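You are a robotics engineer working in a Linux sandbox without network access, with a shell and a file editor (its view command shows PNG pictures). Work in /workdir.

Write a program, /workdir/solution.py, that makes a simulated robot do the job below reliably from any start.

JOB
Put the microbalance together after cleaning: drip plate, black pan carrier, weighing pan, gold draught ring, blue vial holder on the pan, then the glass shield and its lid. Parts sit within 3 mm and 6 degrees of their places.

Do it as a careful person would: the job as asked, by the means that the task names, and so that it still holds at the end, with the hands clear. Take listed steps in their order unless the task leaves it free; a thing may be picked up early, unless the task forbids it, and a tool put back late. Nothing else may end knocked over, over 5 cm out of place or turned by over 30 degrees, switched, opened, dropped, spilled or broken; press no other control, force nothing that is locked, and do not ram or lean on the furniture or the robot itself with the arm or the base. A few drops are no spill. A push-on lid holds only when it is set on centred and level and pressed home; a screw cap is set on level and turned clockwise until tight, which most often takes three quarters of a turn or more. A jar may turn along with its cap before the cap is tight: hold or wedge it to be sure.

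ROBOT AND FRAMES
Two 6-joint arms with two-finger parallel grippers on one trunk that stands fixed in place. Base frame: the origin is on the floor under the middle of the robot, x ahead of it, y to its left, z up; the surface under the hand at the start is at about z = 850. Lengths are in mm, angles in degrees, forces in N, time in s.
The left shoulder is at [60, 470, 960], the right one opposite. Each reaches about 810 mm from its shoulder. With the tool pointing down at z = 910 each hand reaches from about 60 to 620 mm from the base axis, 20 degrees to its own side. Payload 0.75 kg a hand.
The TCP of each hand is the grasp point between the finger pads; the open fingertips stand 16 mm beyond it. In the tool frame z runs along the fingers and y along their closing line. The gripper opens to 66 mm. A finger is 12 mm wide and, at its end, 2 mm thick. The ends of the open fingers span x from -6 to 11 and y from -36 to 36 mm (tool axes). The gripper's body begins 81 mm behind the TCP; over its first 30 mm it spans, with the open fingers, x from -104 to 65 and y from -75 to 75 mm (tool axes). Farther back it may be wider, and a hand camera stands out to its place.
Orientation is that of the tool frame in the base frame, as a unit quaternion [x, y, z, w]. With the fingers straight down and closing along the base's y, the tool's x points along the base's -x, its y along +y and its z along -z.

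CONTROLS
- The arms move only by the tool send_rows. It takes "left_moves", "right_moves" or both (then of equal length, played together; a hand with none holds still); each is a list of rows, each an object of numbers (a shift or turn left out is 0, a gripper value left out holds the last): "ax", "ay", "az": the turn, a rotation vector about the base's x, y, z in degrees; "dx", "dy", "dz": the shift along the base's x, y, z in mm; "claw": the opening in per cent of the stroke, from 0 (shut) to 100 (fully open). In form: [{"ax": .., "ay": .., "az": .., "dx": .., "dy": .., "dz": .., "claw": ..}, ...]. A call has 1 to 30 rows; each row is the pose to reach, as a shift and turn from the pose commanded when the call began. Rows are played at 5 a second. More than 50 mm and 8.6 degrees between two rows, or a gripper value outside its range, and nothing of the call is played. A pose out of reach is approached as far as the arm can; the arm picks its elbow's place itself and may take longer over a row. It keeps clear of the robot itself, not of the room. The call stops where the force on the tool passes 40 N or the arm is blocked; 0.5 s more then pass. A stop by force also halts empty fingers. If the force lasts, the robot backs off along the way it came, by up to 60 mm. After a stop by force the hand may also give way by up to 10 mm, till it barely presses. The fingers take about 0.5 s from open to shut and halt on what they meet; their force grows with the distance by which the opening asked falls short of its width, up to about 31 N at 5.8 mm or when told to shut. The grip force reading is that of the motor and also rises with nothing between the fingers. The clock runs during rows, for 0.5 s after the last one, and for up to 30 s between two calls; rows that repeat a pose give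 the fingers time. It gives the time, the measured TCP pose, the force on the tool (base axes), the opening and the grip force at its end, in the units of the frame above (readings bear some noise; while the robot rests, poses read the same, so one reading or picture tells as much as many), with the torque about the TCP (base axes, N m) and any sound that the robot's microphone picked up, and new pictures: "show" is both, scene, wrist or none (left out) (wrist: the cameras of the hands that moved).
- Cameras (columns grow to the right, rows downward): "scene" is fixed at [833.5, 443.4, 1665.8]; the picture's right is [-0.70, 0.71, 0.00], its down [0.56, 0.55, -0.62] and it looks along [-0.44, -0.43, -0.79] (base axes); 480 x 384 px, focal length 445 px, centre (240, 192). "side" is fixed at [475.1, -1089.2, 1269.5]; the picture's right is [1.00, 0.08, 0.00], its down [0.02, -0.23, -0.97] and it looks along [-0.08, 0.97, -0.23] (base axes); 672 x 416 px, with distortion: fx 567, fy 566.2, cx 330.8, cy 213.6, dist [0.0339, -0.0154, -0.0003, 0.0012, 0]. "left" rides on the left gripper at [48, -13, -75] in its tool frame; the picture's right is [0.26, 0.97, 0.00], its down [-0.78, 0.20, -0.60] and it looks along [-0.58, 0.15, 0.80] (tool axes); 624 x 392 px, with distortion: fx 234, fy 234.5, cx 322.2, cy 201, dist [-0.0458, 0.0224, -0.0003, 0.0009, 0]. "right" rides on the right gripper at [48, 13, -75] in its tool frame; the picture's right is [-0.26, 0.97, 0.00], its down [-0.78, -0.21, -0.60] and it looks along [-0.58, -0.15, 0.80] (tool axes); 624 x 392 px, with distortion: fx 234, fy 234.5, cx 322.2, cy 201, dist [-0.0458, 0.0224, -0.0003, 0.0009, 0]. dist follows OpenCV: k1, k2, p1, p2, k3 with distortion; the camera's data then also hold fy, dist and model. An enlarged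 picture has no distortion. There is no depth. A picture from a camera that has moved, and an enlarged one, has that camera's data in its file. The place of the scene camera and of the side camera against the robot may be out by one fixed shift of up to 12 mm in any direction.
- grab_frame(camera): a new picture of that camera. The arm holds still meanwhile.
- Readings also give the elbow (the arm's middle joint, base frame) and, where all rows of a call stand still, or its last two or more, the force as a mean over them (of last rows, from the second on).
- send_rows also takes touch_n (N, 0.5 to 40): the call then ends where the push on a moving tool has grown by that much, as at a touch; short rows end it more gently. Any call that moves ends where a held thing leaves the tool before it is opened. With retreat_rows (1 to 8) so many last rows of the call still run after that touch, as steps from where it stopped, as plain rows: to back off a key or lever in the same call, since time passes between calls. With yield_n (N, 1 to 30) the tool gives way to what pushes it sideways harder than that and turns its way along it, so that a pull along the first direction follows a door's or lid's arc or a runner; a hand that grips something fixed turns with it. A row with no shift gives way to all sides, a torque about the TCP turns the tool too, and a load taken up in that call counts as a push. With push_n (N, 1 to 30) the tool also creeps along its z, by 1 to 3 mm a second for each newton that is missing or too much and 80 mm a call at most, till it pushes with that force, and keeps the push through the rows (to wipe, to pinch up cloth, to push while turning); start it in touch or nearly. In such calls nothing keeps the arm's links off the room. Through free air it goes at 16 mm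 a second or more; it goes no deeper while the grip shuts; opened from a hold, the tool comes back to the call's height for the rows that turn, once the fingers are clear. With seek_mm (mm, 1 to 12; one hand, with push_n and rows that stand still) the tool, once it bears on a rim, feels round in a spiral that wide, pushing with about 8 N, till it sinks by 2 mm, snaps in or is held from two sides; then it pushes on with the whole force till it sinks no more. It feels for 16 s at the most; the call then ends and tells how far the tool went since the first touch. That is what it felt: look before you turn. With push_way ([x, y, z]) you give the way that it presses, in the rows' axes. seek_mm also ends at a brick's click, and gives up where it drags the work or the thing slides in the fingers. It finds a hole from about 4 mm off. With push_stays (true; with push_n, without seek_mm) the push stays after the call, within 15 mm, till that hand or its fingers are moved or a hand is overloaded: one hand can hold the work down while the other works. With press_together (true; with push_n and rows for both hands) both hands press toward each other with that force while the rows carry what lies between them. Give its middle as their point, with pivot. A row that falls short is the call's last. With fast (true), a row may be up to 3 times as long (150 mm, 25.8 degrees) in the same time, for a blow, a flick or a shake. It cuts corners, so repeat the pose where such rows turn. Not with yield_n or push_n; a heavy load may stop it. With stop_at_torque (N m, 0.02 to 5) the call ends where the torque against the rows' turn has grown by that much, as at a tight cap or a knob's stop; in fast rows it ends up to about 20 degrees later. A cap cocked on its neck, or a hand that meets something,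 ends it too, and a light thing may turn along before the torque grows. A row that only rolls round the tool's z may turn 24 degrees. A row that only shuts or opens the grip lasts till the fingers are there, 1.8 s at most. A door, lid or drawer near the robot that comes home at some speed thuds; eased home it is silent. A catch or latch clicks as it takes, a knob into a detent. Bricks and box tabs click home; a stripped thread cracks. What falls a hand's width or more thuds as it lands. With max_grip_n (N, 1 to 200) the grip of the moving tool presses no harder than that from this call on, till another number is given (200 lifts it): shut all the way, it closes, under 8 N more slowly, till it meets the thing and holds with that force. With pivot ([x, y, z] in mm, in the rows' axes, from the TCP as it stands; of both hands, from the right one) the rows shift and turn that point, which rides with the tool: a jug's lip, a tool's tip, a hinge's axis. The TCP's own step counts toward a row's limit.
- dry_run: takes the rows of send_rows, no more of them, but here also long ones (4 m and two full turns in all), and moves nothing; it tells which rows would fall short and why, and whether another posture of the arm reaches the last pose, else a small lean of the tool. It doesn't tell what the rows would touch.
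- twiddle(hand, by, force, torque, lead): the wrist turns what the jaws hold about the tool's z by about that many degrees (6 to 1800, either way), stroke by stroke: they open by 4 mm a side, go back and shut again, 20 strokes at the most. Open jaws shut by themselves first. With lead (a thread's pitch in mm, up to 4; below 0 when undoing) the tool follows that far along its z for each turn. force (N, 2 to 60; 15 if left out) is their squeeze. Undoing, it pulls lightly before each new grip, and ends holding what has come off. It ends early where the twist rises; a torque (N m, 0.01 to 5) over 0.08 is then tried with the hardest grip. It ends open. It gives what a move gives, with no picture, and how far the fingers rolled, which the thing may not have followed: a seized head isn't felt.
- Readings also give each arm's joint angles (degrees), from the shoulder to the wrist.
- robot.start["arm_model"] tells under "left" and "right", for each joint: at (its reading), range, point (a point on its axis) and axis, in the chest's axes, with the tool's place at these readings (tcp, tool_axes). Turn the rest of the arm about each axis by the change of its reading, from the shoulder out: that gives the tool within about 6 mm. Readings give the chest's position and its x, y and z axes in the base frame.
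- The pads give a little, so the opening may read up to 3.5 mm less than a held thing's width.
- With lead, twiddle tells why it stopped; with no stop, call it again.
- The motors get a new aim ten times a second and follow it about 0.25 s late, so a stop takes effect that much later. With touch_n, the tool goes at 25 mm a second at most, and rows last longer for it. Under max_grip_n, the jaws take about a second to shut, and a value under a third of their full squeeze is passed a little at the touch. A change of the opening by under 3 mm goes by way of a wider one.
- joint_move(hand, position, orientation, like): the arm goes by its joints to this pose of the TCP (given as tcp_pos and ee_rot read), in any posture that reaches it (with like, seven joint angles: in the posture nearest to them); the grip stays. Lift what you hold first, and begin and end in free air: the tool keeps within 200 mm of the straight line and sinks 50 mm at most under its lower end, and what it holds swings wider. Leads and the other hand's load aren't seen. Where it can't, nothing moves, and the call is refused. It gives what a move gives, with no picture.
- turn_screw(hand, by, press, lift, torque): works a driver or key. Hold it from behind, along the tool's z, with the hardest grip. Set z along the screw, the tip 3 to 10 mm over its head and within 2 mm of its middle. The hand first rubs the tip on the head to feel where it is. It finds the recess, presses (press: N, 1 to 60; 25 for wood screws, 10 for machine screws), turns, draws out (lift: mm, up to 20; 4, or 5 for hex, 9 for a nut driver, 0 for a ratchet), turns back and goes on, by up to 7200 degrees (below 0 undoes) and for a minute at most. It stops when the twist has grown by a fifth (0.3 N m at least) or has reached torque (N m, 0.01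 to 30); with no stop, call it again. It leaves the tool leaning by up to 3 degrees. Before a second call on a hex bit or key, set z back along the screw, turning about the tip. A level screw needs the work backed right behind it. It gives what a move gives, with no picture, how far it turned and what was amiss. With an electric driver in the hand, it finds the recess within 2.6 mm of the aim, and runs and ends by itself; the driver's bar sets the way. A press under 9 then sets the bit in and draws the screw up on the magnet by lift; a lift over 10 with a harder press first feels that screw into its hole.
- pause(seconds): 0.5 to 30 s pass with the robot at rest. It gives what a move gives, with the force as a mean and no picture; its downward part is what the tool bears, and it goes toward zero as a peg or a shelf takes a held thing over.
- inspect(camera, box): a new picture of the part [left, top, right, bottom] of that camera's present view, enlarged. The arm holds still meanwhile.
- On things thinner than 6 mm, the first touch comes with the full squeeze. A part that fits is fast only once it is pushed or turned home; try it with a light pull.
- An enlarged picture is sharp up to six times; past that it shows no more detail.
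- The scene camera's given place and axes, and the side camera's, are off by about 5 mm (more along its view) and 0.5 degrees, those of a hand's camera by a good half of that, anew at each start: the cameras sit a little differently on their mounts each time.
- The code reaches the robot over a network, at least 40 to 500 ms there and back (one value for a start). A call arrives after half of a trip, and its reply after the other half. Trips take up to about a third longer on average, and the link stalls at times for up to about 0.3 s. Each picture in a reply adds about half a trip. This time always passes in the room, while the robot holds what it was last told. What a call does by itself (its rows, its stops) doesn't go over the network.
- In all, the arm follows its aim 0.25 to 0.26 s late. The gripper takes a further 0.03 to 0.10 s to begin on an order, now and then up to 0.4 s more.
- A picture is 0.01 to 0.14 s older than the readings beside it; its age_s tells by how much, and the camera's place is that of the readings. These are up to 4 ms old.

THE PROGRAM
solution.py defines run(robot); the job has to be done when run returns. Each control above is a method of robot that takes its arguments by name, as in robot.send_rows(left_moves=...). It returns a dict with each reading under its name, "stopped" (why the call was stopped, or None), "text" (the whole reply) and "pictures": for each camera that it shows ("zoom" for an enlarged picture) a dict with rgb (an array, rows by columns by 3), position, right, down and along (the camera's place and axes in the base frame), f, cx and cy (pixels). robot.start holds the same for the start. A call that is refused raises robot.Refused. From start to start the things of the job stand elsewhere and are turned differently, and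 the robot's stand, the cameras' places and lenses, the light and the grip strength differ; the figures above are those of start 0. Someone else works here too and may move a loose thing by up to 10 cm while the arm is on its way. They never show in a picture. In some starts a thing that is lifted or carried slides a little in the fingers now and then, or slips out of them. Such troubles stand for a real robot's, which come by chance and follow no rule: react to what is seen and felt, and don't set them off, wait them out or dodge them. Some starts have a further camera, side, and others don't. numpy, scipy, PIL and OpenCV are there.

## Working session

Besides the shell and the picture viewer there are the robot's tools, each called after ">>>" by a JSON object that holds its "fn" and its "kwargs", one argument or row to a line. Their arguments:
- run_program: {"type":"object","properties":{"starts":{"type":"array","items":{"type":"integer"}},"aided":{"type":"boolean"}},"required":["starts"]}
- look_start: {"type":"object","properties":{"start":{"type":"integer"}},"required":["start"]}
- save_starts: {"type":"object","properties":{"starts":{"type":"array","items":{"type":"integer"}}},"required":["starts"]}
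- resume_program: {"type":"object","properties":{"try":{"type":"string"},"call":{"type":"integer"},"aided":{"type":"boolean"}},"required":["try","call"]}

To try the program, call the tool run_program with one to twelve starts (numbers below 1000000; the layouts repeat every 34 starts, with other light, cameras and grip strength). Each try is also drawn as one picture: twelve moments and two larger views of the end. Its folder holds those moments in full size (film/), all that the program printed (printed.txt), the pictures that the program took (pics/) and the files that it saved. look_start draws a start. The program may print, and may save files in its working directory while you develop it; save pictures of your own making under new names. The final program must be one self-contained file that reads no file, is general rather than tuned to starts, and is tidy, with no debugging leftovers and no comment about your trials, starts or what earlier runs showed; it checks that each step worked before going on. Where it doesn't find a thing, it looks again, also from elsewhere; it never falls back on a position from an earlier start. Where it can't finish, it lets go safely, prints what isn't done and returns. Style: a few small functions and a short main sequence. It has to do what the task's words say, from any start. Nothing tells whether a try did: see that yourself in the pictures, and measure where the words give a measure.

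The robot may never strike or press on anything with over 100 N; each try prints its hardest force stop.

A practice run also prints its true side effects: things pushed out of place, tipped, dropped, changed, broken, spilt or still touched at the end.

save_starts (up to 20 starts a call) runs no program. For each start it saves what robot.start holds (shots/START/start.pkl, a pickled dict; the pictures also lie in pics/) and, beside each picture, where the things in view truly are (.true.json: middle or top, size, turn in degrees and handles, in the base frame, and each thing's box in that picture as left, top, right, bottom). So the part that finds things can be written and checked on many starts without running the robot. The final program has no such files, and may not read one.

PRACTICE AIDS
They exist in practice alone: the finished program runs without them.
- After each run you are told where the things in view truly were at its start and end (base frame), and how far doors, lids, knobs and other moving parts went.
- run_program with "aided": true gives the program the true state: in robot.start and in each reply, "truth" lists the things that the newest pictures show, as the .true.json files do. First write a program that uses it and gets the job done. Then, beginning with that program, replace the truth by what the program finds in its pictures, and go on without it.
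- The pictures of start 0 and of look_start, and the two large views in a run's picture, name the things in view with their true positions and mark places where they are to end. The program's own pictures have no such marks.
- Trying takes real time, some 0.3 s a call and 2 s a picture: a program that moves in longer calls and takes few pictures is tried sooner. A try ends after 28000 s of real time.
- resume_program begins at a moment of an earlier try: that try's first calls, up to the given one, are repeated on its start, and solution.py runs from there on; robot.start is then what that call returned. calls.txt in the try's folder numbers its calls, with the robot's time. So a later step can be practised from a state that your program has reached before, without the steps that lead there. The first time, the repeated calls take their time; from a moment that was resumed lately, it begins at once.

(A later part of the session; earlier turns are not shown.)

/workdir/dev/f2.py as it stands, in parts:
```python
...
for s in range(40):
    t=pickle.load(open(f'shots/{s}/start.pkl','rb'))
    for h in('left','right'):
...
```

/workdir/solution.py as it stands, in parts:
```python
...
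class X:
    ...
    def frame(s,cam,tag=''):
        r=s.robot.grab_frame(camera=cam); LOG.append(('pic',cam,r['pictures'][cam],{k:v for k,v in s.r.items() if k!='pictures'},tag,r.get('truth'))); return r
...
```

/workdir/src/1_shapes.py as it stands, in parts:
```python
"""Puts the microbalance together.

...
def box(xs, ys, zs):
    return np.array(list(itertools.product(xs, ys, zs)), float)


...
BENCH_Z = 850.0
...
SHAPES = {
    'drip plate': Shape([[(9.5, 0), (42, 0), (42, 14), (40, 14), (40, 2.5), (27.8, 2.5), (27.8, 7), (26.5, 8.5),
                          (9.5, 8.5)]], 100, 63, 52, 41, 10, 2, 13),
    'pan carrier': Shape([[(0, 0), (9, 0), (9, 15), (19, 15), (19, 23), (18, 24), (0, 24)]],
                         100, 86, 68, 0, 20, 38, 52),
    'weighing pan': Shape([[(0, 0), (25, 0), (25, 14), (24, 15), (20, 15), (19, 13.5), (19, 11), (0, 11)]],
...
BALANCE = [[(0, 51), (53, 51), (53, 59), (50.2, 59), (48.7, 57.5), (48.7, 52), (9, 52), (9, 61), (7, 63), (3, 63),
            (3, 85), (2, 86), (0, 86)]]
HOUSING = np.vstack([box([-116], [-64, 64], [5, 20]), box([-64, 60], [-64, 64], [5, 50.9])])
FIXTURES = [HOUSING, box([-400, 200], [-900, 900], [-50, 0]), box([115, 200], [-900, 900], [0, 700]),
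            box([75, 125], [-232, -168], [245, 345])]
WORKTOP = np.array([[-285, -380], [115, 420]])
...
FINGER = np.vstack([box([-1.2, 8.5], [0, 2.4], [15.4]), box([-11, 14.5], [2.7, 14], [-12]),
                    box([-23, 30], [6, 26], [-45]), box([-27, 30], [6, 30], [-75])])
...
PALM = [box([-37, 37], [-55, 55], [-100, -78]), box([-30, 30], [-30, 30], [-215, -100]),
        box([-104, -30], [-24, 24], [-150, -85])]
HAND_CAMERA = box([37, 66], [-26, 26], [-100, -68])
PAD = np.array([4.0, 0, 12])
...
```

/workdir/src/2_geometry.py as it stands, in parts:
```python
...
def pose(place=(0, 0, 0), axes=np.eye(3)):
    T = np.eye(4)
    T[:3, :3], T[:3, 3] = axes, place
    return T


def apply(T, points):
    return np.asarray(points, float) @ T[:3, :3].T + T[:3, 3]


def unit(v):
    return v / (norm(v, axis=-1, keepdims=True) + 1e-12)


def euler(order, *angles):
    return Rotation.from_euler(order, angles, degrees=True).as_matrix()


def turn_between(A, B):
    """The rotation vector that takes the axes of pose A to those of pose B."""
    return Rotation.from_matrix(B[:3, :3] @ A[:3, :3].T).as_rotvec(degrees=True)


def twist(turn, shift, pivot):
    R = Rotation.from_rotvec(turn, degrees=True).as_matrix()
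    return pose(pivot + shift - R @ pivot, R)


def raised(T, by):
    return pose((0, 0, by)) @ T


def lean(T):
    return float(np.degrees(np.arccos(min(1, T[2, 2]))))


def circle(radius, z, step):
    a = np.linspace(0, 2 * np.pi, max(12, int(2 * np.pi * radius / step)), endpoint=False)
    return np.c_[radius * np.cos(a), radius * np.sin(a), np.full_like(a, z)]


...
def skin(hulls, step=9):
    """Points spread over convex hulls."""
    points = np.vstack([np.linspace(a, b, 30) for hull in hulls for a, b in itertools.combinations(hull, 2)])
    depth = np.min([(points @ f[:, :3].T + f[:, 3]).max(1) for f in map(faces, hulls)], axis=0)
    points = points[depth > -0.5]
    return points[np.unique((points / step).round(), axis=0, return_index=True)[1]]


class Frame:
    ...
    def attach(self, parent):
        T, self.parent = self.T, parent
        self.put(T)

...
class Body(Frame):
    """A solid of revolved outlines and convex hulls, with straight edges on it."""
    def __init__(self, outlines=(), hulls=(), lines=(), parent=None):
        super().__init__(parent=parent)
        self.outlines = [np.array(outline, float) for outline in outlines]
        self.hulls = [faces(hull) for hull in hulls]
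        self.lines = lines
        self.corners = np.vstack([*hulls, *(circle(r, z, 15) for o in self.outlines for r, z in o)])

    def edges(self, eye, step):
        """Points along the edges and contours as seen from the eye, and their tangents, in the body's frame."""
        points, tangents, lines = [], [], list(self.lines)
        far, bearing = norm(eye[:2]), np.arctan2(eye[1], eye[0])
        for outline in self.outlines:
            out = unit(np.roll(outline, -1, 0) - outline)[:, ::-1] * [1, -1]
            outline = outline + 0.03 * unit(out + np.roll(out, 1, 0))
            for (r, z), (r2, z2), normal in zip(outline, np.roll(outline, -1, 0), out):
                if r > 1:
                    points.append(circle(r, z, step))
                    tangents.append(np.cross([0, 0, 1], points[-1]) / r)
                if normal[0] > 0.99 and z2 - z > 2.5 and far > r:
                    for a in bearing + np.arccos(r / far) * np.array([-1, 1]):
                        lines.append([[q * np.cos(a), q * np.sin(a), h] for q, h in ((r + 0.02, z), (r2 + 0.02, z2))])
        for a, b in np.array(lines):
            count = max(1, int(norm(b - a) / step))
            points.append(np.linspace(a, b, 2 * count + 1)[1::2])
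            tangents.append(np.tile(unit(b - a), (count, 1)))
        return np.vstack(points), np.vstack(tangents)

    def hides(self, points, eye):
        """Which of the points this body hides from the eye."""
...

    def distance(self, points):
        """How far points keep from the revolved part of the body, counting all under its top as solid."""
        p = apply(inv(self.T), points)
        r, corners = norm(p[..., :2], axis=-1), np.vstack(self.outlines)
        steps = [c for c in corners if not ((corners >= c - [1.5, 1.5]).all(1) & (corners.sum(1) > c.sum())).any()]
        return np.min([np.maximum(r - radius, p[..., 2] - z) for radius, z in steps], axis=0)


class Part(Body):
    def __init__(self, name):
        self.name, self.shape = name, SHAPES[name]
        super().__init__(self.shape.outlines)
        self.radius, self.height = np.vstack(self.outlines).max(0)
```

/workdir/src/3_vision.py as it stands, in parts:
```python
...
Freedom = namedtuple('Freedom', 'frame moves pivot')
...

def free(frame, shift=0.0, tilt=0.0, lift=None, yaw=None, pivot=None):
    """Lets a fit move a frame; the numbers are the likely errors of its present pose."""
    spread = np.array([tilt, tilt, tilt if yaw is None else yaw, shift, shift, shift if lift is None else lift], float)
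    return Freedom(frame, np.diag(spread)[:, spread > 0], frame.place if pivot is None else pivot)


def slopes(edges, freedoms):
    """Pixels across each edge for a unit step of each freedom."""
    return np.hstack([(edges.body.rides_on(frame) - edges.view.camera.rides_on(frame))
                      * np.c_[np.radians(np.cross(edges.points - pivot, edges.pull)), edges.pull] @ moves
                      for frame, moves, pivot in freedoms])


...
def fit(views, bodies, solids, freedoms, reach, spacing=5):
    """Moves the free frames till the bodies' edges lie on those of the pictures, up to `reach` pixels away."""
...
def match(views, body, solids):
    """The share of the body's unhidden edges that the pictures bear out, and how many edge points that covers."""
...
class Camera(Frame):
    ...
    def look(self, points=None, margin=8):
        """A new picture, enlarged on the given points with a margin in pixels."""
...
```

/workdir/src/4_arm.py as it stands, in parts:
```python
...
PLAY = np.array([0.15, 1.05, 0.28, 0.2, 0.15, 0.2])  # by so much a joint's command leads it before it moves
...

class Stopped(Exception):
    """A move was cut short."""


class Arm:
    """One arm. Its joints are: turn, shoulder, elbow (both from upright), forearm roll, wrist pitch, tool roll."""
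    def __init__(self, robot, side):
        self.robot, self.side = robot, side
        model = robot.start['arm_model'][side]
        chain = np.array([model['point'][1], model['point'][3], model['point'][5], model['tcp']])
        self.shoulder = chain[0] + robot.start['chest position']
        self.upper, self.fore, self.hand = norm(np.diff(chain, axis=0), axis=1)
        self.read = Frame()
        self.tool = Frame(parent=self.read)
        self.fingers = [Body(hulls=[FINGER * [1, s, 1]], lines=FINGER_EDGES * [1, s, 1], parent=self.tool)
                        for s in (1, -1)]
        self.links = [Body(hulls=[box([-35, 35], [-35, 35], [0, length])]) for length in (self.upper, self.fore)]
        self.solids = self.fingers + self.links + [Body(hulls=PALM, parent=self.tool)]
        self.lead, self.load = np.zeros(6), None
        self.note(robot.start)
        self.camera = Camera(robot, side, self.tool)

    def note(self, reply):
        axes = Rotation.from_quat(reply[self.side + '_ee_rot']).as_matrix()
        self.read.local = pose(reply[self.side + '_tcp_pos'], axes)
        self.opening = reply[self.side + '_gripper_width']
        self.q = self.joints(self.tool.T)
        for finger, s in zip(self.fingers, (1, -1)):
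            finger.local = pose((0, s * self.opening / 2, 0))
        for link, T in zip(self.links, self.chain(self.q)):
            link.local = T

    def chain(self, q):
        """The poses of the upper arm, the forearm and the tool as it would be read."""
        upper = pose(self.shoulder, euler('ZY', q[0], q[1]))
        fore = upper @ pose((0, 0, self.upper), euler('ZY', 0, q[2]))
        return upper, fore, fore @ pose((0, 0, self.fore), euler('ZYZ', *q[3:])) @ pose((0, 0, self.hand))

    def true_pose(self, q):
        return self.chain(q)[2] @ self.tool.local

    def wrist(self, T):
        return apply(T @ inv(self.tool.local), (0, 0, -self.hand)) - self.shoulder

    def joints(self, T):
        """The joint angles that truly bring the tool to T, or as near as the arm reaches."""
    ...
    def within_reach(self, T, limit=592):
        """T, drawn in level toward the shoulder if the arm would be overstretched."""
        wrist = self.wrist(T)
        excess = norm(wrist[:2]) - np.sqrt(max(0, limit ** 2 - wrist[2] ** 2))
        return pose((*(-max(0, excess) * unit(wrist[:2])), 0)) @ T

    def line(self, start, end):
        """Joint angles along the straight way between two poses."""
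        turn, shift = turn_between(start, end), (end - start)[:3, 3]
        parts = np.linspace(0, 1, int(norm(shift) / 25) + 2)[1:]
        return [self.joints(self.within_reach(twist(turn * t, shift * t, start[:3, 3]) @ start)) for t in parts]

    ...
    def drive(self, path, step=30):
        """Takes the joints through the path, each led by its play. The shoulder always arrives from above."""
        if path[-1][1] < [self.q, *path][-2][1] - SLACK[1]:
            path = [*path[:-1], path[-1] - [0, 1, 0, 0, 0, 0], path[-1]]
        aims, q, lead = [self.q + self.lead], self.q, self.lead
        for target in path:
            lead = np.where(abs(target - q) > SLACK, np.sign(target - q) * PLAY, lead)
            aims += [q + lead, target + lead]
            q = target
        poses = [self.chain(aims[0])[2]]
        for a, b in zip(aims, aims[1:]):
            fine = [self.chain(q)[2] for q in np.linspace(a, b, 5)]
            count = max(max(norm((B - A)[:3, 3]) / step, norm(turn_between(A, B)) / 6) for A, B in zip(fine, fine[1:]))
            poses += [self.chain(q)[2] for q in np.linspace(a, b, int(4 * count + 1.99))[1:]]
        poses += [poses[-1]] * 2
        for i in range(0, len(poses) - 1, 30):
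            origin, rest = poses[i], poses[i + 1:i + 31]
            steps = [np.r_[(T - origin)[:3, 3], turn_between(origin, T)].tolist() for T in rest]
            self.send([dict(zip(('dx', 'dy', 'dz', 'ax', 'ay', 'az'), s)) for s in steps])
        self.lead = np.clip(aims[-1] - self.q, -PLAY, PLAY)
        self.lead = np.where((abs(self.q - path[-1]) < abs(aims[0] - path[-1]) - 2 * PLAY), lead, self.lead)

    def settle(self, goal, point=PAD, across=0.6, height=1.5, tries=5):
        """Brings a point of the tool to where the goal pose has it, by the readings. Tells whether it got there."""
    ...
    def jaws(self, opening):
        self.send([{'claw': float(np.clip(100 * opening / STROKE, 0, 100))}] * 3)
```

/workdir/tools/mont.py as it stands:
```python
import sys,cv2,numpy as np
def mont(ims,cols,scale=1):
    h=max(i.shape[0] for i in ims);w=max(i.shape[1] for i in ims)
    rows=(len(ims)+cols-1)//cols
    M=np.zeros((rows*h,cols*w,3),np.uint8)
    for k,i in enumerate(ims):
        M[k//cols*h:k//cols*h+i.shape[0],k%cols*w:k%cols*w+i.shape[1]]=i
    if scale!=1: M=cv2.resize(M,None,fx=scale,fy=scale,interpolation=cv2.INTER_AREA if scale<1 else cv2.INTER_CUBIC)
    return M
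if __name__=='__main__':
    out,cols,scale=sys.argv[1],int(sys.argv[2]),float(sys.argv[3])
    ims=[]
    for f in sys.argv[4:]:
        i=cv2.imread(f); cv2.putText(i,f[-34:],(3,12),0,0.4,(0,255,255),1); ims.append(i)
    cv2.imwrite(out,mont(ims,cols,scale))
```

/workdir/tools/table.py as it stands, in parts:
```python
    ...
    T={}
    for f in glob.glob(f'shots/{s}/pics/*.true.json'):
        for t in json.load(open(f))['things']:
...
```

```bash
cd /workdir && python - <<'E'
import re
p='src/4_arm.py'; s=open(p).read()
s=s.replace("""        self.lead = np.clip(aims[-1] - self.q, -PLAY, PLAY)
        self.lead = np.where((abs(self.q - path[-1]) < abs(aims[0] - path[-1]) - 2 * PLAY), lead, self.lead)
""","        self.lead = lead\n")
s=s.replace("""    def line(self, start, end):""","""    def skin(self, opening, load=None):
        \"\"\"Points on the hand, and on the part that it holds, in the tool frame.\"\"\"
        finger = FINGER_SKIN + [0, opening / 2, 0]
        held = [apply(load.local, circle(load.radius, z, 8)) for z in (0, load.height)] if load else []
        return np.vstack([finger, finger * [1, -1, 1], PALM_SKIN, *held])

    def line(self, start, end):""")
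s=s.replace("""

class Stopped""","""FINGER_SKIN, PALM_SKIN = skin([FINGER], 8), skin(PALM + [HAND_CAMERA], 14)


class Stopped""")
open(p,'w').write(s)
p='src/2_geometry.py'; s=open(p).read()
i=s.index("    def distance(self"); j=s.index("class Part")
s=s[:i]+'''    def distance(self, points):
        """How far the points keep from the body. All that lies under a revolved top counts as solid."""
        p = apply(inv(self.T), points)
        gaps = [np.maximum(norm(p[:, :2], axis=1) - r, p[:, 2] - z) for r, z in self.tops]
        return np.min(gaps + [(p @ f[:, :3].T + f[:, 3]).max(1) for f in self.hulls], axis=0)


'''+s[j:]
s=s.replace("""        self.lines = lines
""","""        self.lines = lines
        rims = [rim for outline in outlines for rim in outline]
        self.tops = [a for a in rims if not any(b != a and b[0] >= a[0] and b[1] >= a[1] for b in rims)]
""")
s=s.replace("""def lean(T):""","""def bearing(v):
    return np.degrees(np.arctan2(v[1], v[0]))


def lean(T):""")
s=s.replace("far, bearing = norm(eye[:2]), np.arctan2(eye[1], eye[0])","far, toward = norm(eye[:2]), np.arctan2(eye[1], eye[0])").replace("for a in bearing + ","for a in toward + ")
s=s.replace("""def euler(order, *angles):
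    return Rotation.from_euler(order, angles, degrees=True).as_matrix()
""","""def euler(order, *angles):
    R = np.eye(3)
    for axis, angle in zip(order, np.radians(angles)):
        c, s = np.cos(angle), np.sin(angle)
        R = R @ ([[c, -s, 0], [s, c, 0], [0, 0, 1]] if axis == 'Z' else [[c, 0, s], [0, 1, 0], [-s, 0, c]])
    return R
""")
open(p,'w').write(s)
p='src/4_arm.py'; s=open(p).read()
s=s.replace("euler('ZY', 0, q[2])","euler('Y', q[2])")
open(p,'w').write(s)
p='src/3_vision.py'; s=open(p).read()
i=s.index("def free("); j=s.index("def slopes")
s=s[:i]+'''def free(frame, shift=0.0, turn=0.0, pivot=None, axes=np.eye(3)):
    """Lets a fit move a frame; shift and turn are the likely errors of its present pose, along the given axes."""
    spread = np.r_[np.ones(3) * turn, np.ones(3) * shift]
    return Freedom(frame, (np.kron(np.eye(2), axes) * spread)[:, spread > 0], frame.place if pivot is None else pivot)


'''+s[j:]
open(p,'w').write(s)
E
cat > src/6_bench.py <<'E'
# ---------------------------------------------------------------- seeing the bench

class Trouble(Exception):
    """A step did not work out."""


class Bench:
    """All that is known about the room: the arms, the cameras, the balance and the parts."""

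    def __init__(self, robot):
        self.arms = [Arm(robot, side) for side in ('left', 'right')]
        self.cameras = [Camera(robot, name) for name in ('scene', 'side') if name in robot.start['pictures']]
        self.balance = Body(BALANCE, [HOUSING])
        self.room = Body(hulls=FIXTURES, parent=self.balance)
        self.parts = [Part(name) for name in SHAPES]
        for arm in self.arms:
            fit([arm.camera.first], arm.fingers, [], [free(arm.camera, 3, 0.2)], reach=25, spacing=3)

    def resting(self):
        return [self.balance] + [part for part in self.parts if not any(part is arm.load for arm in self.arms)]

    def solids(self):
        return [self.balance, *self.parts, *(solid for arm in self.arms for solid in arm.solids)]

    def seat(self, part):
        return self.balance.place + [0, 0, part.shape.seat]

    def calibrate(self):
        """Fits the fixed cameras and all that stands on the bench to each other."""
        bodies = self.resting()
        halves = np.array_split(sorted(bodies, key=lambda body: body.place[1]), 2)
        views = [camera.look(np.vstack([apply(b.T, b.corners) for b in half]), 12)
                 for camera in self.cameras for half in halves]
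        for camera in self.cameras:
            fit([v for v in views if v.camera is camera], bodies, self.solids(), [free(camera, 8, 0.5)], 40)
        freedoms = [free(camera, 3, 0.3) for camera in self.cameras] + [free(b, (1.5, 1.5, 0)) for b in bodies]
        fit(views, bodies, self.solids(), freedoms, 5)
        shown('calibrate', self, views, bodies)  #DBG

    def sight_part(self, arm, part, rough):
        """Finds the hand's true pose from how its camera sees the part that it is about to take."""
        view = arm.camera.look(apply(part.T, part.corners), 60 if rough else 30)
        bodies, solids = self.resting(), self.solids()
        before('sight_part', self, [view], arm, part, rough)  #DBG
        if rough:
            fit([view], bodies, solids, [free(arm.tool, 6, 2.5)], 72)
        fit([view], bodies, solids, [free(arm.tool, 1.5, 0.7), free(part, (1, 1, 0))], 12)
        shown('sight_part', self, [view], [part], arm)  #DBG

    def sight_load(self, arm, place, rough):
        """Finds how the held part lies in the hand, and the hand's true pose over the place where it is to go."""
        part, bodies, solids = arm.load, self.resting(), self.solids()
        points = np.vstack([apply(part.T, part.corners), place + circle(55, 0, 20)])
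        views = [arm.camera.look(points, 30 if rough else 15)]
        views += [camera.look(points, 10 if rough else 4) for camera in self.cameras]
        before('sight_load', self, views, arm, place, rough)  #DBG

        def in_hand(scale):
            axes = euler('Z', bearing(arm.tool.T[:3, 1]) - 90)
            turn = np.array([4 if part.shape.wall else 1, 5, 0])
            return free(part, scale * np.array([2.5, 0.5, 2.5]), scale * turn, apply(arm.tool.T, PAD), axes)

        fit(views[:1], [part], solids, [in_hand(1)], 45 if rough else 18)
        if rough:
            fit(views, bodies + [part], solids, [free(arm.tool, 6, 2.5)], 72)
        aims = [free(camera, turn=0.02) for camera in self.cameras]
        fit(views, bodies + [part], solids, [free(arm.tool, 1.5, 0.7), in_hand(0.5), *aims], 12)
        shown('sight_load', self, views, [part, self.balance], arm)  #DBG


E
cat > src/7_plan.py <<'E'
# ---------------------------------------------------------------- choosing grips and ways

TILTS = (10, 20, 30, 35, 40, 45, 50, 55, 60)
HEADINGS = (0, 15, -15, 30, -30, 45, -45, 60, -60, 80, -80)
CLEAR = 15
Move = namedtuple('Move', 'cost arm grip start end')


def grips(part):
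    """Poses of the tool in the part's frame, from upright to leaning far out, each with its cost."""
    shape = part.shape
    for tilt, side in itertools.product(TILTS, (1, -1) if shape.wall else (0,)):
        axes = euler('Y', 180 - tilt)
        yield ((tilt - 20) / 10) ** 2, pose([0, side * shape.wall, shape.pad] - axes @ PAD, axes)


def strain(q):
    """What a posture costs for being near the joints' limits, full stretch or a straight wrist."""
    spare = np.array([q[2] - 20, 150 - q[2], q[4] - 15, 120 - q[4], 100 - abs(q[3]), 160 - abs(q[5]), 78 - q[1]])
    return np.inf if spare.min() < 0 else (((18 - spare[:4]).clip(0) / 5) ** 2).sum()


def gaps(points, obstacles):
    return np.min([obstacle.distance(points) for obstacle in obstacles], axis=0)


def best_hold(bench, arm, part, grip, place):
    """The cheapest way round to hold the part level at a place: its cost and the pose of the tool."""
    others = [body for body in bench.resting() if body is not part] + [bench.room]
    points = arm.skin(part.shape.jaw)
    wanted = np.minimum(2 + 0.12 * norm(points - PAD, axis=1), CLEAR)
    ahead = bearing(place - arm.shoulder) - bearing(grip[:3, 1]) + 90
    best = (np.inf, None)
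    for heading in HEADINGS:
        T = pose(place, euler('Z', ahead + heading)) @ grip
        cost = strain(arm.joints(T)) + (heading / 35) ** 2 + 30 * (norm(arm.wrist(raised(T, 40))) > 594)
        if cost < best[0]:
            tips = norm(points - PAD, axis=1) < 25
            placed = apply(T, points)
            gap = gaps(placed, others)
            if place[2] > BENCH_Z + 20:
                gap[tips] = CLEAR
            gap = np.minimum(gap, bench.room.distance(placed + [0, 0, 70]))
            cost += max(0, (wanted - gap).max()) ** 2 / 2 + 200 * (gap.min() < 0.5)
            best = min(best, (cost, T), key=lambda option: option[0])
    return best


def best_move(bench, part, start, end):
    """The cheapest way for one hand to carry the part between two places."""
    best = Move(np.inf, None, None, None, None)
    for arm, (cost, grip) in itertools.product(bench.arms, grips(part)):
        ends = []
        for place in (end, start):
            if cost < best.cost:
                more, T = best_hold(bench, arm, part, grip, place)
                cost, ends = cost + more, [T] + ends
        if cost < best.cost:
            best = Move(cost, arm, grip, *ends)
    return best


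def free_spots(bench, part, count=6):
    """Places on the bench that both arms reach and where the part would stand clear of everything."""
    (x0, y0), (x1, y1) = WORKTOP + np.array([[20], [-20]]) + part.radius * np.array([[1], [-1]])
    spots = apply(bench.balance.T, box(np.arange(x0, x1, 10), np.arange(y0, y1, 10), [0]))
    others = [body for body in bench.resting() if body is not part]
    room = np.min([gaps(spots + [0, 0, z], others) for z in (-40, 8)], axis=0) - part.radius
    far = np.max([norm((spots - arm.shoulder)[:, :2], axis=1) for arm in bench.arms], axis=0)
    chosen = []
    for i in np.argsort(far - 4 * room.clip(0, 50)):
        if room[i] > 14 and all(norm(spots[i] - spot) > 45 for spot in chosen) and len(chosen) < count:
            chosen.append(spots[i])
    return chosen


def next_move(bench, part):
    """Straight to the seat if one hand can do that well, else to a spot from where it can. Gives move and place."""
    seat = bench.seat(part)
    direct = best_move(bench, part, part.place, seat)
    options = [(direct.cost, direct, seat)]
    for spot in free_spots(bench, part) if direct.cost > 15 else []:
        first = best_move(bench, part, part.place, spot)
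        options.append((first.cost + best_move(bench, part, spot, seat).cost + 15, first, spot))
    cost, move, place = min(options, key=lambda option: option[0])
    trace('plan', part.name, move.arm and move.arm.side, 'cost', round(cost, 1), round(direct.cost, 1), 'to', place, 'tilt', move.arm and round(180 - lean(move.grip)), move.arm and move.arm.joints(move.start), move.arm and move.arm.joints(move.end))  #DBG
    if cost > 150:
        raise Trouble('no hand can get at the ' + part.name)
    return move, place


def clearance(bench, arm, poses):
    points = arm.skin(arm.opening, arm.load)
    return gaps(np.vstack([apply(T, points) for T in poses]), bench.resting() + [bench.room]).min()


def above(bench, arm, T):
    """The lowest pose over T at which the hand and its load are well clear of everything."""
    poses = [arm.within_reach(raised(T, rise)) for rise in range(0, 130, 5)]
    return max(poses, key=lambda T: min(CLEAR + 3, clearance(bench, arm, [T])))


def travel(bench, arm, goal):
    """Moves the hand to the goal by the lowest way that is clear."""
    start, best = arm.tool.T, (-np.inf, None)
    wanted = min(CLEAR, clearance(bench, arm, [start, goal]) - 1)
    for up, down, back in sorted(itertools.product(range(0, 200, 20), range(0, 160, 20), (0, 70)), key=sum):
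        first, last = arm.within_reach(raised(start, up)), arm.within_reach(raised(goal, down))
        a, b = arm.joints(first), arm.joints(last)
        middle = arm.true_pose((a + b) / 2)
        middle = arm.joints(pose((*(-back * unit(arm.wrist(middle)[:2])), 0)) @ middle)
        across = np.vstack([np.linspace(a, middle, 14), np.linspace(middle, b, 14)])
        rise, fall = arm.line(start, first), arm.line(last, goal)
        gap = clearance(bench, arm, [arm.true_pose(q) for q in (*rise, *across, *fall)])
        best = max(best, (gap, [*rise, middle, b, *fall]), key=lambda option: option[0])
        if gap >= wanted:
            break
    trace('travel', arm.side, up, down, back, round(best[0], 1))  #DBG
    if best[0] < min(wanted, 6):
        raise Trouble('there is no clear way')
    arm.drive(best[1])


def park(bench, arm):
    """Draws the arm back to where it is out of the other's way and hides least from the fixed cameras."""
    outward = np.sign(arm.shoulder[1])
    worktop = box(np.arange(220, 640, 40), np.arange(-280, 520, 40), [BENCH_Z + 30])

    def hidden(q):
        arm.pose_links(q)
        return sum(np.any([solid.hides(worktop, camera.place) for solid in arm.links], axis=0).sum()
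                   for camera in bench.cameras) + abs(q[0]) / 10

    q = min((np.array([outward * turn, -12, 100, 0, 92, 0]) for turn in (0, 30, 60, 90)), key=hidden)
    arm.pose_links(arm.q)
    if abs(q - arm.q).max() > 8:
        travel(bench, arm, arm.true_pose(q))


E
cat > src/8_handle.py <<'E'
# ---------------------------------------------------------------- handling

def level_at(arm, place):
    """The pose of the tool that holds its load level at a place, turned as it is now."""
    part = arm.load
    axis = part.T[:3, 2]
    T = twist(unit(np.cross(axis, [0, 0, 1])) * lean(part.T), 0, part.place) @ arm.tool.T
    return pose(place - part.place) @ T


def pick(bench, part, move):
    arm, shape = move.arm, part.shape
    offset = pose(-part.place) @ move.start
    arm.jaws(shape.jaw)
    travel(bench, arm, above(bench, arm, move.start))
    bench.sight_part(arm, part, rough=True)
    arm.settle(raised(pose(part.place) @ offset, part.height - shape.pad + 12), across=1.5, height=3)
    bench.sight_part(arm, part, rough=False)
    goal = pose(part.place) @ offset
    arm.settle(raised(goal, part.height - shape.pad + 10), across=0.7, height=3)
    arm.settle(goal, across=1, height=1.3, tries=3)
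    arm.jaws(0)
    trace('grip', part.name, arm.opening, apply(inv(part.T), apply(arm.tool.T, PAD)))  #DBG
    part.attach(arm.tool)
    arm.load = part
    pad = apply(inv(part.local), PAD)
    part.local = twist([-np.degrees(np.arcsin(part.local[1, 2])), 0, 0] @ np.eye(3) * 0, 0, PAD) @ part.local
    part.local[1, 3] += -np.sign(move.grip[1, 3]) * shape.wall - apply(part.local, (0, 0, pad[2]))[1]
    arm.drive(arm.line(arm.tool.T, above(bench, arm, arm.tool.T)), step=12)
    trace('lifted', arm.opening)  #DBG


def put(bench, part, move, place):
    arm, shape = move.arm, part.shape
    on_seat = place[2] > BENCH_Z + 20
    hover, entry = (shape.hover - shape.seat, shape.entry - shape.seat) if on_seat else (25, 4)
    travel(bench, arm, raised(move.end, hover))
    bench.sight_load(arm, place, rough=True)
    arm.settle(level_at(arm, place + [0, 0, hover - 4]), arm.load.local[:3, 3], across=1.2, height=3)
    arm.settle(level_at(arm, place + [0, 0, entry + 6]), arm.load.local[:3, 3], across=1, height=2)
    bench.sight_load(arm, place, rough=False)
    foot = part.local[:3, 3]
    arm.settle(level_at(arm, place + [0, 0, entry + 3]), foot, across=0.5, height=1.5)
    for i in range(9):
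        z = part.place[2]
        arm.drive(arm.line(arm.tool.T, level_at(arm, np.r_[place[:2], z - 4])), step=3)
        trace('down', part.place - place, round(lean(part.T), 1), arm.opening)  #DBG
        if part.place[2] > z - 1 or part.place[2] < place[2] - 4:
            break
    bench.sight_load(arm, place, rough=False)
    arm.jaws(min(shape.jaw, shape.width + 8))
    part.attach(None)
    arm.load = None
    part.put(pose(place))
    arm.drive(arm.line(arm.tool.T, above(bench, arm, arm.tool.T)), step=12)
    view = arm.camera.look(apply(part.T, part.corners), 40)
    fit([view], bench.resting(), bench.solids(), [free(arm.tool, 1.5, 0.7), free(part, 2, (2, 2, 0))], 18)
    shown('released', bench, [view], [part], arm)  #DBG
    trace('result', part.name, part.place - place, round(lean(part.T), 1))  #DBG


def run(robot):
    bench = Bench(robot)
    truth = {t['name']: t for t in robot.start['truth']}
    bench.balance.put(pose(np.r_[truth['microbalance']['centre'][:2], BENCH_Z] + [28, 0, 0]))
    for part in bench.parts:
        part.put(pose(np.r_[truth[part.name]['centre'][:2], BENCH_Z]))
    for arm in bench.arms:
        park(bench, arm)
    bench.calibrate()
    for part in bench.parts:
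        for leg in range(2):
            move, place = next_move(bench, part)
            for arm in bench.arms:
                if arm is not move.arm:
                    park(bench, arm)
            pick(bench, part, move)
            put(bench, part, move, place)
            if place[2] > BENCH_Z + 20:
                break
    for arm in bench.arms:
        park(bench, arm)
E
python - <<'E'
p='/workdir/src/4_arm.py'; s=open(p).read()
s=s.replace("""        for link, T in zip(self.links, self.chain(self.q)):
            link.local = T
""","""        self.pose_links(self.q)

    def pose_links(self, q):
        for link, T in zip(self.links, self.chain(q)):
            link.local = T
""")
s=s.replace("""        self.links = [Body(hulls=[box([-35, 35], [-35, 35], [0, length])]) for length in (self.upper, self.fore)]
        self.solids = self.fingers + self.links + [Body(hulls=PALM, parent=self.tool)]
""","""        self.links = [Body(hulls=[box([-35, 35], [-35, 35], [0, length])]) for length in (self.upper, self.fore)]
        self.links.append(Body(hulls=PALM))
        self.solids = self.fingers + self.links
""")
s=s.replace("""        for link, T in zip(self.links, self.chain(q)):
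            link.local = T
""","""        for link, T in zip(self.links, (*self.chain(q)[:2], self.true_pose(q))):
            link.local = T
""")
open(p,'w').write(s)
p='/workdir/src/1_shapes.py'; s=open(p).read()
s=s.replace("FIXTURES = [HOUSING, box(","FIXTURES = [box(")
open(p,'w').write(s)
E
cat > dev/hook.py <<'E'
# ======== development hooks (not in the final program)
import pickle as _pk, time as _time, traceback as _tb, io as _io
np.set_printoptions(suppress=True, precision=1, linewidth=220)
_S = dict(n=0, log=None, robot=None, calls=0, pics=0, truth={})
def trace(*a):
    if _S['log'] is None: _S['log'] = open('trace.txt', 'w')
    print(f"[{_S['calls']}]", *a, file=_S['log'], flush=True)
class _P(_pk.Pickler):
    def persistent_id(self, o):
        if isinstance(o, _Spy): return 'robot'
    def reducer_override(self, o):
        if type(o) is View:
            ok, png = cv2.imencode('.png', o.rgb)
            return (dict, (dict(kind='View', png=png.tobytes(), f=o.f, centre=o.centre, camera=o.camera),))
        return NotImplemented
def _frames(bench):
    d = {'balance': bench.balance, **{p.name: p for p in bench.parts}, **{c.name: c for c in bench.cameras}}
    for a in bench.arms: d.update({a.side + '.read': a.read, a.side + '.tool': a.tool, a.side: a.camera})
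    return d
def _state(bench, views):
    F = _frames(bench); name = {id(f): k for k, f in F.items()}
    return dict(frames={k: (f.local.copy(), name.get(id(f.parent))) for k, f in F.items()},
                arms={a.side: (a.opening, a.q.copy(), a.load and a.load.name) for a in bench.arms},
                views=[(v.camera.name, v.f, v.centre, cv2.imencode('.png', v.rgb)[1].tobytes()) for v in views],
                truth=dict(_S['truth']), calls=_S['calls'])
def before(tag, bench, views, *args):
    _S['before'] = dict(_state(bench, []), args=[getattr(a, 'side', None) or getattr(a, 'name', None) or a for a in args if not isinstance(a, np.ndarray)] + [a for a in args if isinstance(a, np.ndarray)])
def shown(tag, bench, views, bodies, arm=None):
    _S['n'] += 1
    st = _state(bench, views); st['tag'] = tag; st['before'] = _S.pop('before', None)
    _pk.dump(st, open(f"look{_S['n']:03d}.pkl", 'wb'))
    solids = bench.solids()
    txt = ' '.join(f"{getattr(b, 'name', 'balance').split()[-1]}:" + ','.join('%.2f/%d' % match([v], b, solids) for v in views) for b in bodies)
    if arm: txt += f' bias {arm.tool.local[:3, 3]} {turn_between(np.eye(4), arm.tool.local)}'
    if arm and arm.load:
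        p = arm.load; t = _S['truth'].get(p.name); tb = _S['truth'].get('microbalance')
        txt += f' part {p.place - bench.balance.place} lean {lean(p.T):.1f} pad {apply(inv(pose(p.place, p.T[:3,:3] @ euler("Z", bearing((inv(p.T) @ arm.tool.T)[:3, 1]) - 90))), apply(arm.tool.T, PAD))} tilt {180 - lean(inv(p.local)):.1f} roll {np.degrees(np.arcsin(p.local[1, 2])):.1f}'
        if t and tb: txt += f" TRUE {np.array(t['centre']) - p.T[:3, 2] * p.height / 2 - [tb['centre'][0] + 28, tb['centre'][1], 850]} {t['tilt']}"
    trace(f"look{_S['n']}", tag, txt)
class _Spy:
    def __init__(s, robot): s._r = robot; s.start = robot.start; s.Refused = robot.Refused; s._see(robot.start)
    def _see(s, r):
        for t in r.get('truth') or []: _S['truth'][t['name']] = t
    def __getattr__(s, k):
        f = getattr(s._r, k)
        def g(**kw):
            r = f(**kw); _S['calls'] += 1; _S['pics'] += len(r.get('pictures') or {}); s._see(r)
            if r.get('stopped'): trace('STOPPED', r['stopped'])
            if 'heard' in r.get('text', '') or 'sound' in r.get('text', ''): trace('SOUND', [l for l in r['text'].split('\n') if 'heard' in l or 'sound' in l])
            if k == 'send_rows':
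                _S.setdefault('rows', []).append((_S['calls'], kw, {a: b for a, b in r.items() if a not in ('text', 'truth', 'pictures')}))
            return r
        return g
_run = run
def run(robot):
    t0 = _time.time(); c0 = _time.process_time()
    try: _run(_Spy(robot))
    except Exception: trace(_tb.format_exc()); print(_tb.format_exc()[-600:])
    _pk.dump(_S.get('rows'), open('rows.pkl', 'wb'))
    print(f"calls {_S['calls']} pics {_S['pics']} real {_time.time() - t0:.0f} cpu {_time.process_time() - c0:.0f}")
E
cat > tools/build.py <<'E'
import os,sys,re
os.chdir('/workdir')
def source(final=False):
    s=''.join(open('src/'+f).read() for f in sorted(os.listdir('src')) if f.endswith('.py'))
    if final: return ''.join(l for l in s.splitlines(True) if '#DBG' not in l)
    return s+'\n\n'+open('dev/hook.py').read()
if __name__=='__main__':
    s=source('final' in sys.argv)
    for a in sys.argv[1:]:
        if a.endswith('.py'): s+='\n'+open(a).read()
    open('solution.py','w').write(s); compile(s,'solution.py','exec'); print(len(s.splitlines()),'lines')
E
cat > dev/lib.py <<'E'
import sys,os,pickle,types,glob,json,time
os.chdir('/workdir'); sys.path[:0]=['tools']
from build import source
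from mont import mont
exec(compile(source(),'solution_dev','exec'))
_S['log']=sys.stdout
def truth_of(s):
    T={}
    for f in glob.glob(f'shots/{s}/pics/*.true.json'):
        for t in json.load(open(f))['things']: T[t['name']]=t
    return T
def start_of(s): return pickle.load(open(f'shots/{s}/start.pkl','rb'))
def true_bench(s):
    b=Bench(types.SimpleNamespace(start=start_of(s))); t=truth_of(s)
    b.balance.put(pose(np.r_[t['microbalance']['centre'][:2], BENCH_Z] + [28, 0, 0]))
    for p in b.parts: p.put(pose(np.r_[t[p.name]['centre'][:2], BENCH_Z]))
    return b
E
cat > dev/t_plan.py <<'E'
exec(open('/workdir/dev/lib.py').read())
_S['log']=open(os.devnull,'w')
for s in map(int,sys.argv[1:]) if sys.argv[1:] else range(34):
    b=true_bench(s); out=[]; t0=time.time()
    for p in b.parts:
        o=''
        try:
            for leg in range(3):
                m,place=next_move(b,p); p.put(pose(place))
                o+=f"{m.arm.side[0].upper()}{180-lean(m.grip):.0f}({m.cost:.0f})"
                if place[2]>870: break
        except Trouble: o+='FAIL'; p.put(pose(b.seat(p)))
        out.append(f'{o:16s}')
    print(f'{s:2d}',*out,f'{time.time()-t0:.0f}s')
E
python dev/t_plan.py
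```

```text
 0 R20(0)L30(1)     L30(2)           L30(2)           L50(11)          L30(2)           L35(2)           L40(5)           2s
 1 L40(5)           L10(1)           L20(0)           L20(1)           L20(0)           L20(0)           L20(0)           0s
 2 L30(2)           L20(2)           L20(0)           L20(0)           L20(0)           L20(0)           L20(0)           0s
 3 L30(2)           L20(0)           L20(1)           L20(0)           L20(0)           L20(0)           L20(0)           0s
 4 R40(5)           L30(1)           L30(3)           L30(1)           L35(2)           L30(1)           L35(3)           0s
 5 L30(9)           L20(1)           L20(0)           L20(0)           L20(0)           L20(0)           L20(0)           0s
 6 R50(11)          L20(0)           L20(0)           L20(0)           L35(3)           L20(1)           L30(2)           0s
 7 R40(5)           L30(2)           R40(7)           L30(1)           L30(1)           L30(1)           L35(3)           0s
 8 L35(2)           L20(0)           L20(0)           L20(0)           L35(4)           L20(0)           L20(0)           0s
 9 R20(0)           R30(1)           R30(2)           R30(2)           L30(1)           R30(1)           L35(3)           0s
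10 R30(2)           R30(4)           R35(3)           R30(3)           R35(3)           L40(5)           L45(7)           1s
11 R40(5)           L30(2)           L30(1)           R40(6)           L30(1)           L30(1)           L35(3)           0s
12 L30(1)           L20(0)           L20(0)           L20(1)           L20(0)           L20(0)           L20(0)           0s
13 R30(2)           R35(3)           L30(2)           L30(1)           L20(0)           L20(0)           L30(2)           0s
14 R20(0)L20(0)     L20(0)           L20(0)           L20(0)           L20(0)           L20(0)           L20(0)           2s
15 R40(5)           L45(8)           R45(8)           R40(6)           R45(7)           L50(10)          L55(13)          1s
16 R30(3)L20(0)     L20(1)           L20(1)           L20(0)           L30(1)           L30(1)           L30(2)           3s
17 R35(3)L30(2)     L30(1)           R20(0)L30(1)     L30(1)           L30(2)           L35(2)           L40(5)           4s
18 R30(2)           L20(0)           L20(0)           R35(3)           L30(1)           L20(0)           L30(1)           0s
19 L35(3)           L20(3)           L20(1)           L20(0)           L20(0)           L20(0)           L20(0)           0s
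20 L35(3)           L20(0)           L20(0)           L20(0)           L20(0)           L20(0)           L20(0)           0s
21 R20(0)L30(1)     L30(1)           L30(6)           R35(2)L30(1)     L30(3)           L35(2)           L40(5)           3s
22 R30(1)           R30(3)           R35(2)           R30(3)           R35(3)           L40(5)           L45(7)           0s
23 L50(14)          L20(1)           L20(1)           R20(0)L20(0)     L30(2)           L30(1)           L30(1)           1s
24 L30(1)           L20(0)           L10(3)           L20(0)           L20(0)           L20(0)           L20(0)           0s
25 R40(5)           L30(2)           L30(4)           L30(1)           L30(1)           L30(1)           L35(3)           0s
26 L30(2)           L30(2)           L30(2)           L40(4)           R45(7)           L30(1)           L35(3)           0s
27 L20(2)           L40(6)           L20(0)           L20(0)           L20(0)           L20(0)           L20(0)           0s
28 L20(0)           L20(0)           L20(0)           L20(0)           L20(0)           L20(0)           L20(0)           0s
29 R50(10)          L20(0)           L30(3)           R55(14)          L30(1)           L20(1)           L30(2)           0s
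30 R30(2)           R30(3)           L35(4)           R30(2)           R35(3)           L40(5)           L45(7)           0s
31 L30(2)           L20(0)           L20(0)           L20(0)           L30(1)           L20(0)           L20(0)           0s
32 R50(10)          R55(14)          L20(0)           L20(0)           L30(2)           L20(1)           L30(2)           1s
33 R30(2)           L20(0)           L20(0)           L30(2)           R35(3)           L20(0)           L30(1)           0s
```

```bash
cd /workdir && python - <<'E'
p='src/8_handle.py'; s=open(p).read()
s=s.replace("""    part.local = twist([-np.degrees(np.arcsin(part.local[1, 2])), 0, 0] @ np.eye(3) * 0, 0, PAD) @ part.local
""","""    axis = part.local[:3, 2]
    part.local = twist(np.cross([0, 1, 0], axis) * np.degrees(axis[1]), 0, PAD) @ part.local
""")
open(p,'w').write(s)
E
python tools/build.py
```

```text
857 lines
```

>>> {"fn": "run_program", "kwargs": {
  "starts": [2],
  "aided": true
}}

```text
start 2: the program ran to its end; ended at 452 s after 278 calls; force stops 0; side effects: none; picture: runs/008_start2/film.png
truly, at the start (base frame, mm): drip plate middle [502.0, -27.0, 857.0], turned -6.0 degrees; pan carrier middle [270.0, 324.0, 862.0], turned 154.0 degrees; weighing pan middle [261.0, 129.0, 857.0], turned 70.0 degrees; draught ring middle [394.0, -36.0, 873.0], turned -140.0 degrees; vial holder middle [347.0, 53.0, 870.0], turned 102.0 degrees; glass shield middle [281.0, 440.0, 900.0], turned 74.0 degrees; shield lid middle [459.0, 400.0, 866.0], turned 103.0 degrees; microbalance middle [455.0, 190.0, 893.0], turned -90.0 degrees; tube cap middle [715.0, -63.0, 967.0], turned -140.0 degrees
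truly, at the end (base frame, mm): drip plate middle [483.0, 190.0, 909.0], turned 42.0 degrees; pan carrier middle [483.0, 190.0, 930.0], turned 112.0 degrees; weighing pan middle [484.0, 189.0, 944.0], turned 110.0 degrees; draught ring middle [484.0, 189.0, 928.0], turned -117.0 degrees; vial holder middle [485.0, 189.0, 965.0], turned 124.0 degrees; glass shield middle [483.0, 189.0, 952.0], turned 48.0 degrees; shield lid middle [483.0, 190.0, 1011.0], turned 81.0 degrees; microbalance middle [455.0, 190.0, 893.0], turned -90.0 degrees; vortex mixer key middle [659.0, -385.0, 876.0], slid to -0.0 (shut 0.0, open 2.0)
truly, parts that move: top drawer slides from 0 (shut) to 475 (open) mm: 0 at the start, 0 to 0 on the way, 0 at the end; tare key slides from 0 (shut) to 2 (open) mm: -0 at the start, -0 to -0 on the way, -0 at the end; scale power key slides from 0 (shut) to 2 (open) mm: -0 at the start, -0 to -0 on the way, -0 at the end; second drawer slides from 0 (shut) to 475 (open) mm: 0 at the start, 0 to 0 on the way, 0 at the end; vortex mixer key slides from 0 (shut) to 2 (open) mm: -0 at the start, -0 to -0 on the way, -0 at the end
calls 278 pics 88 real 844 cpu 58
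```

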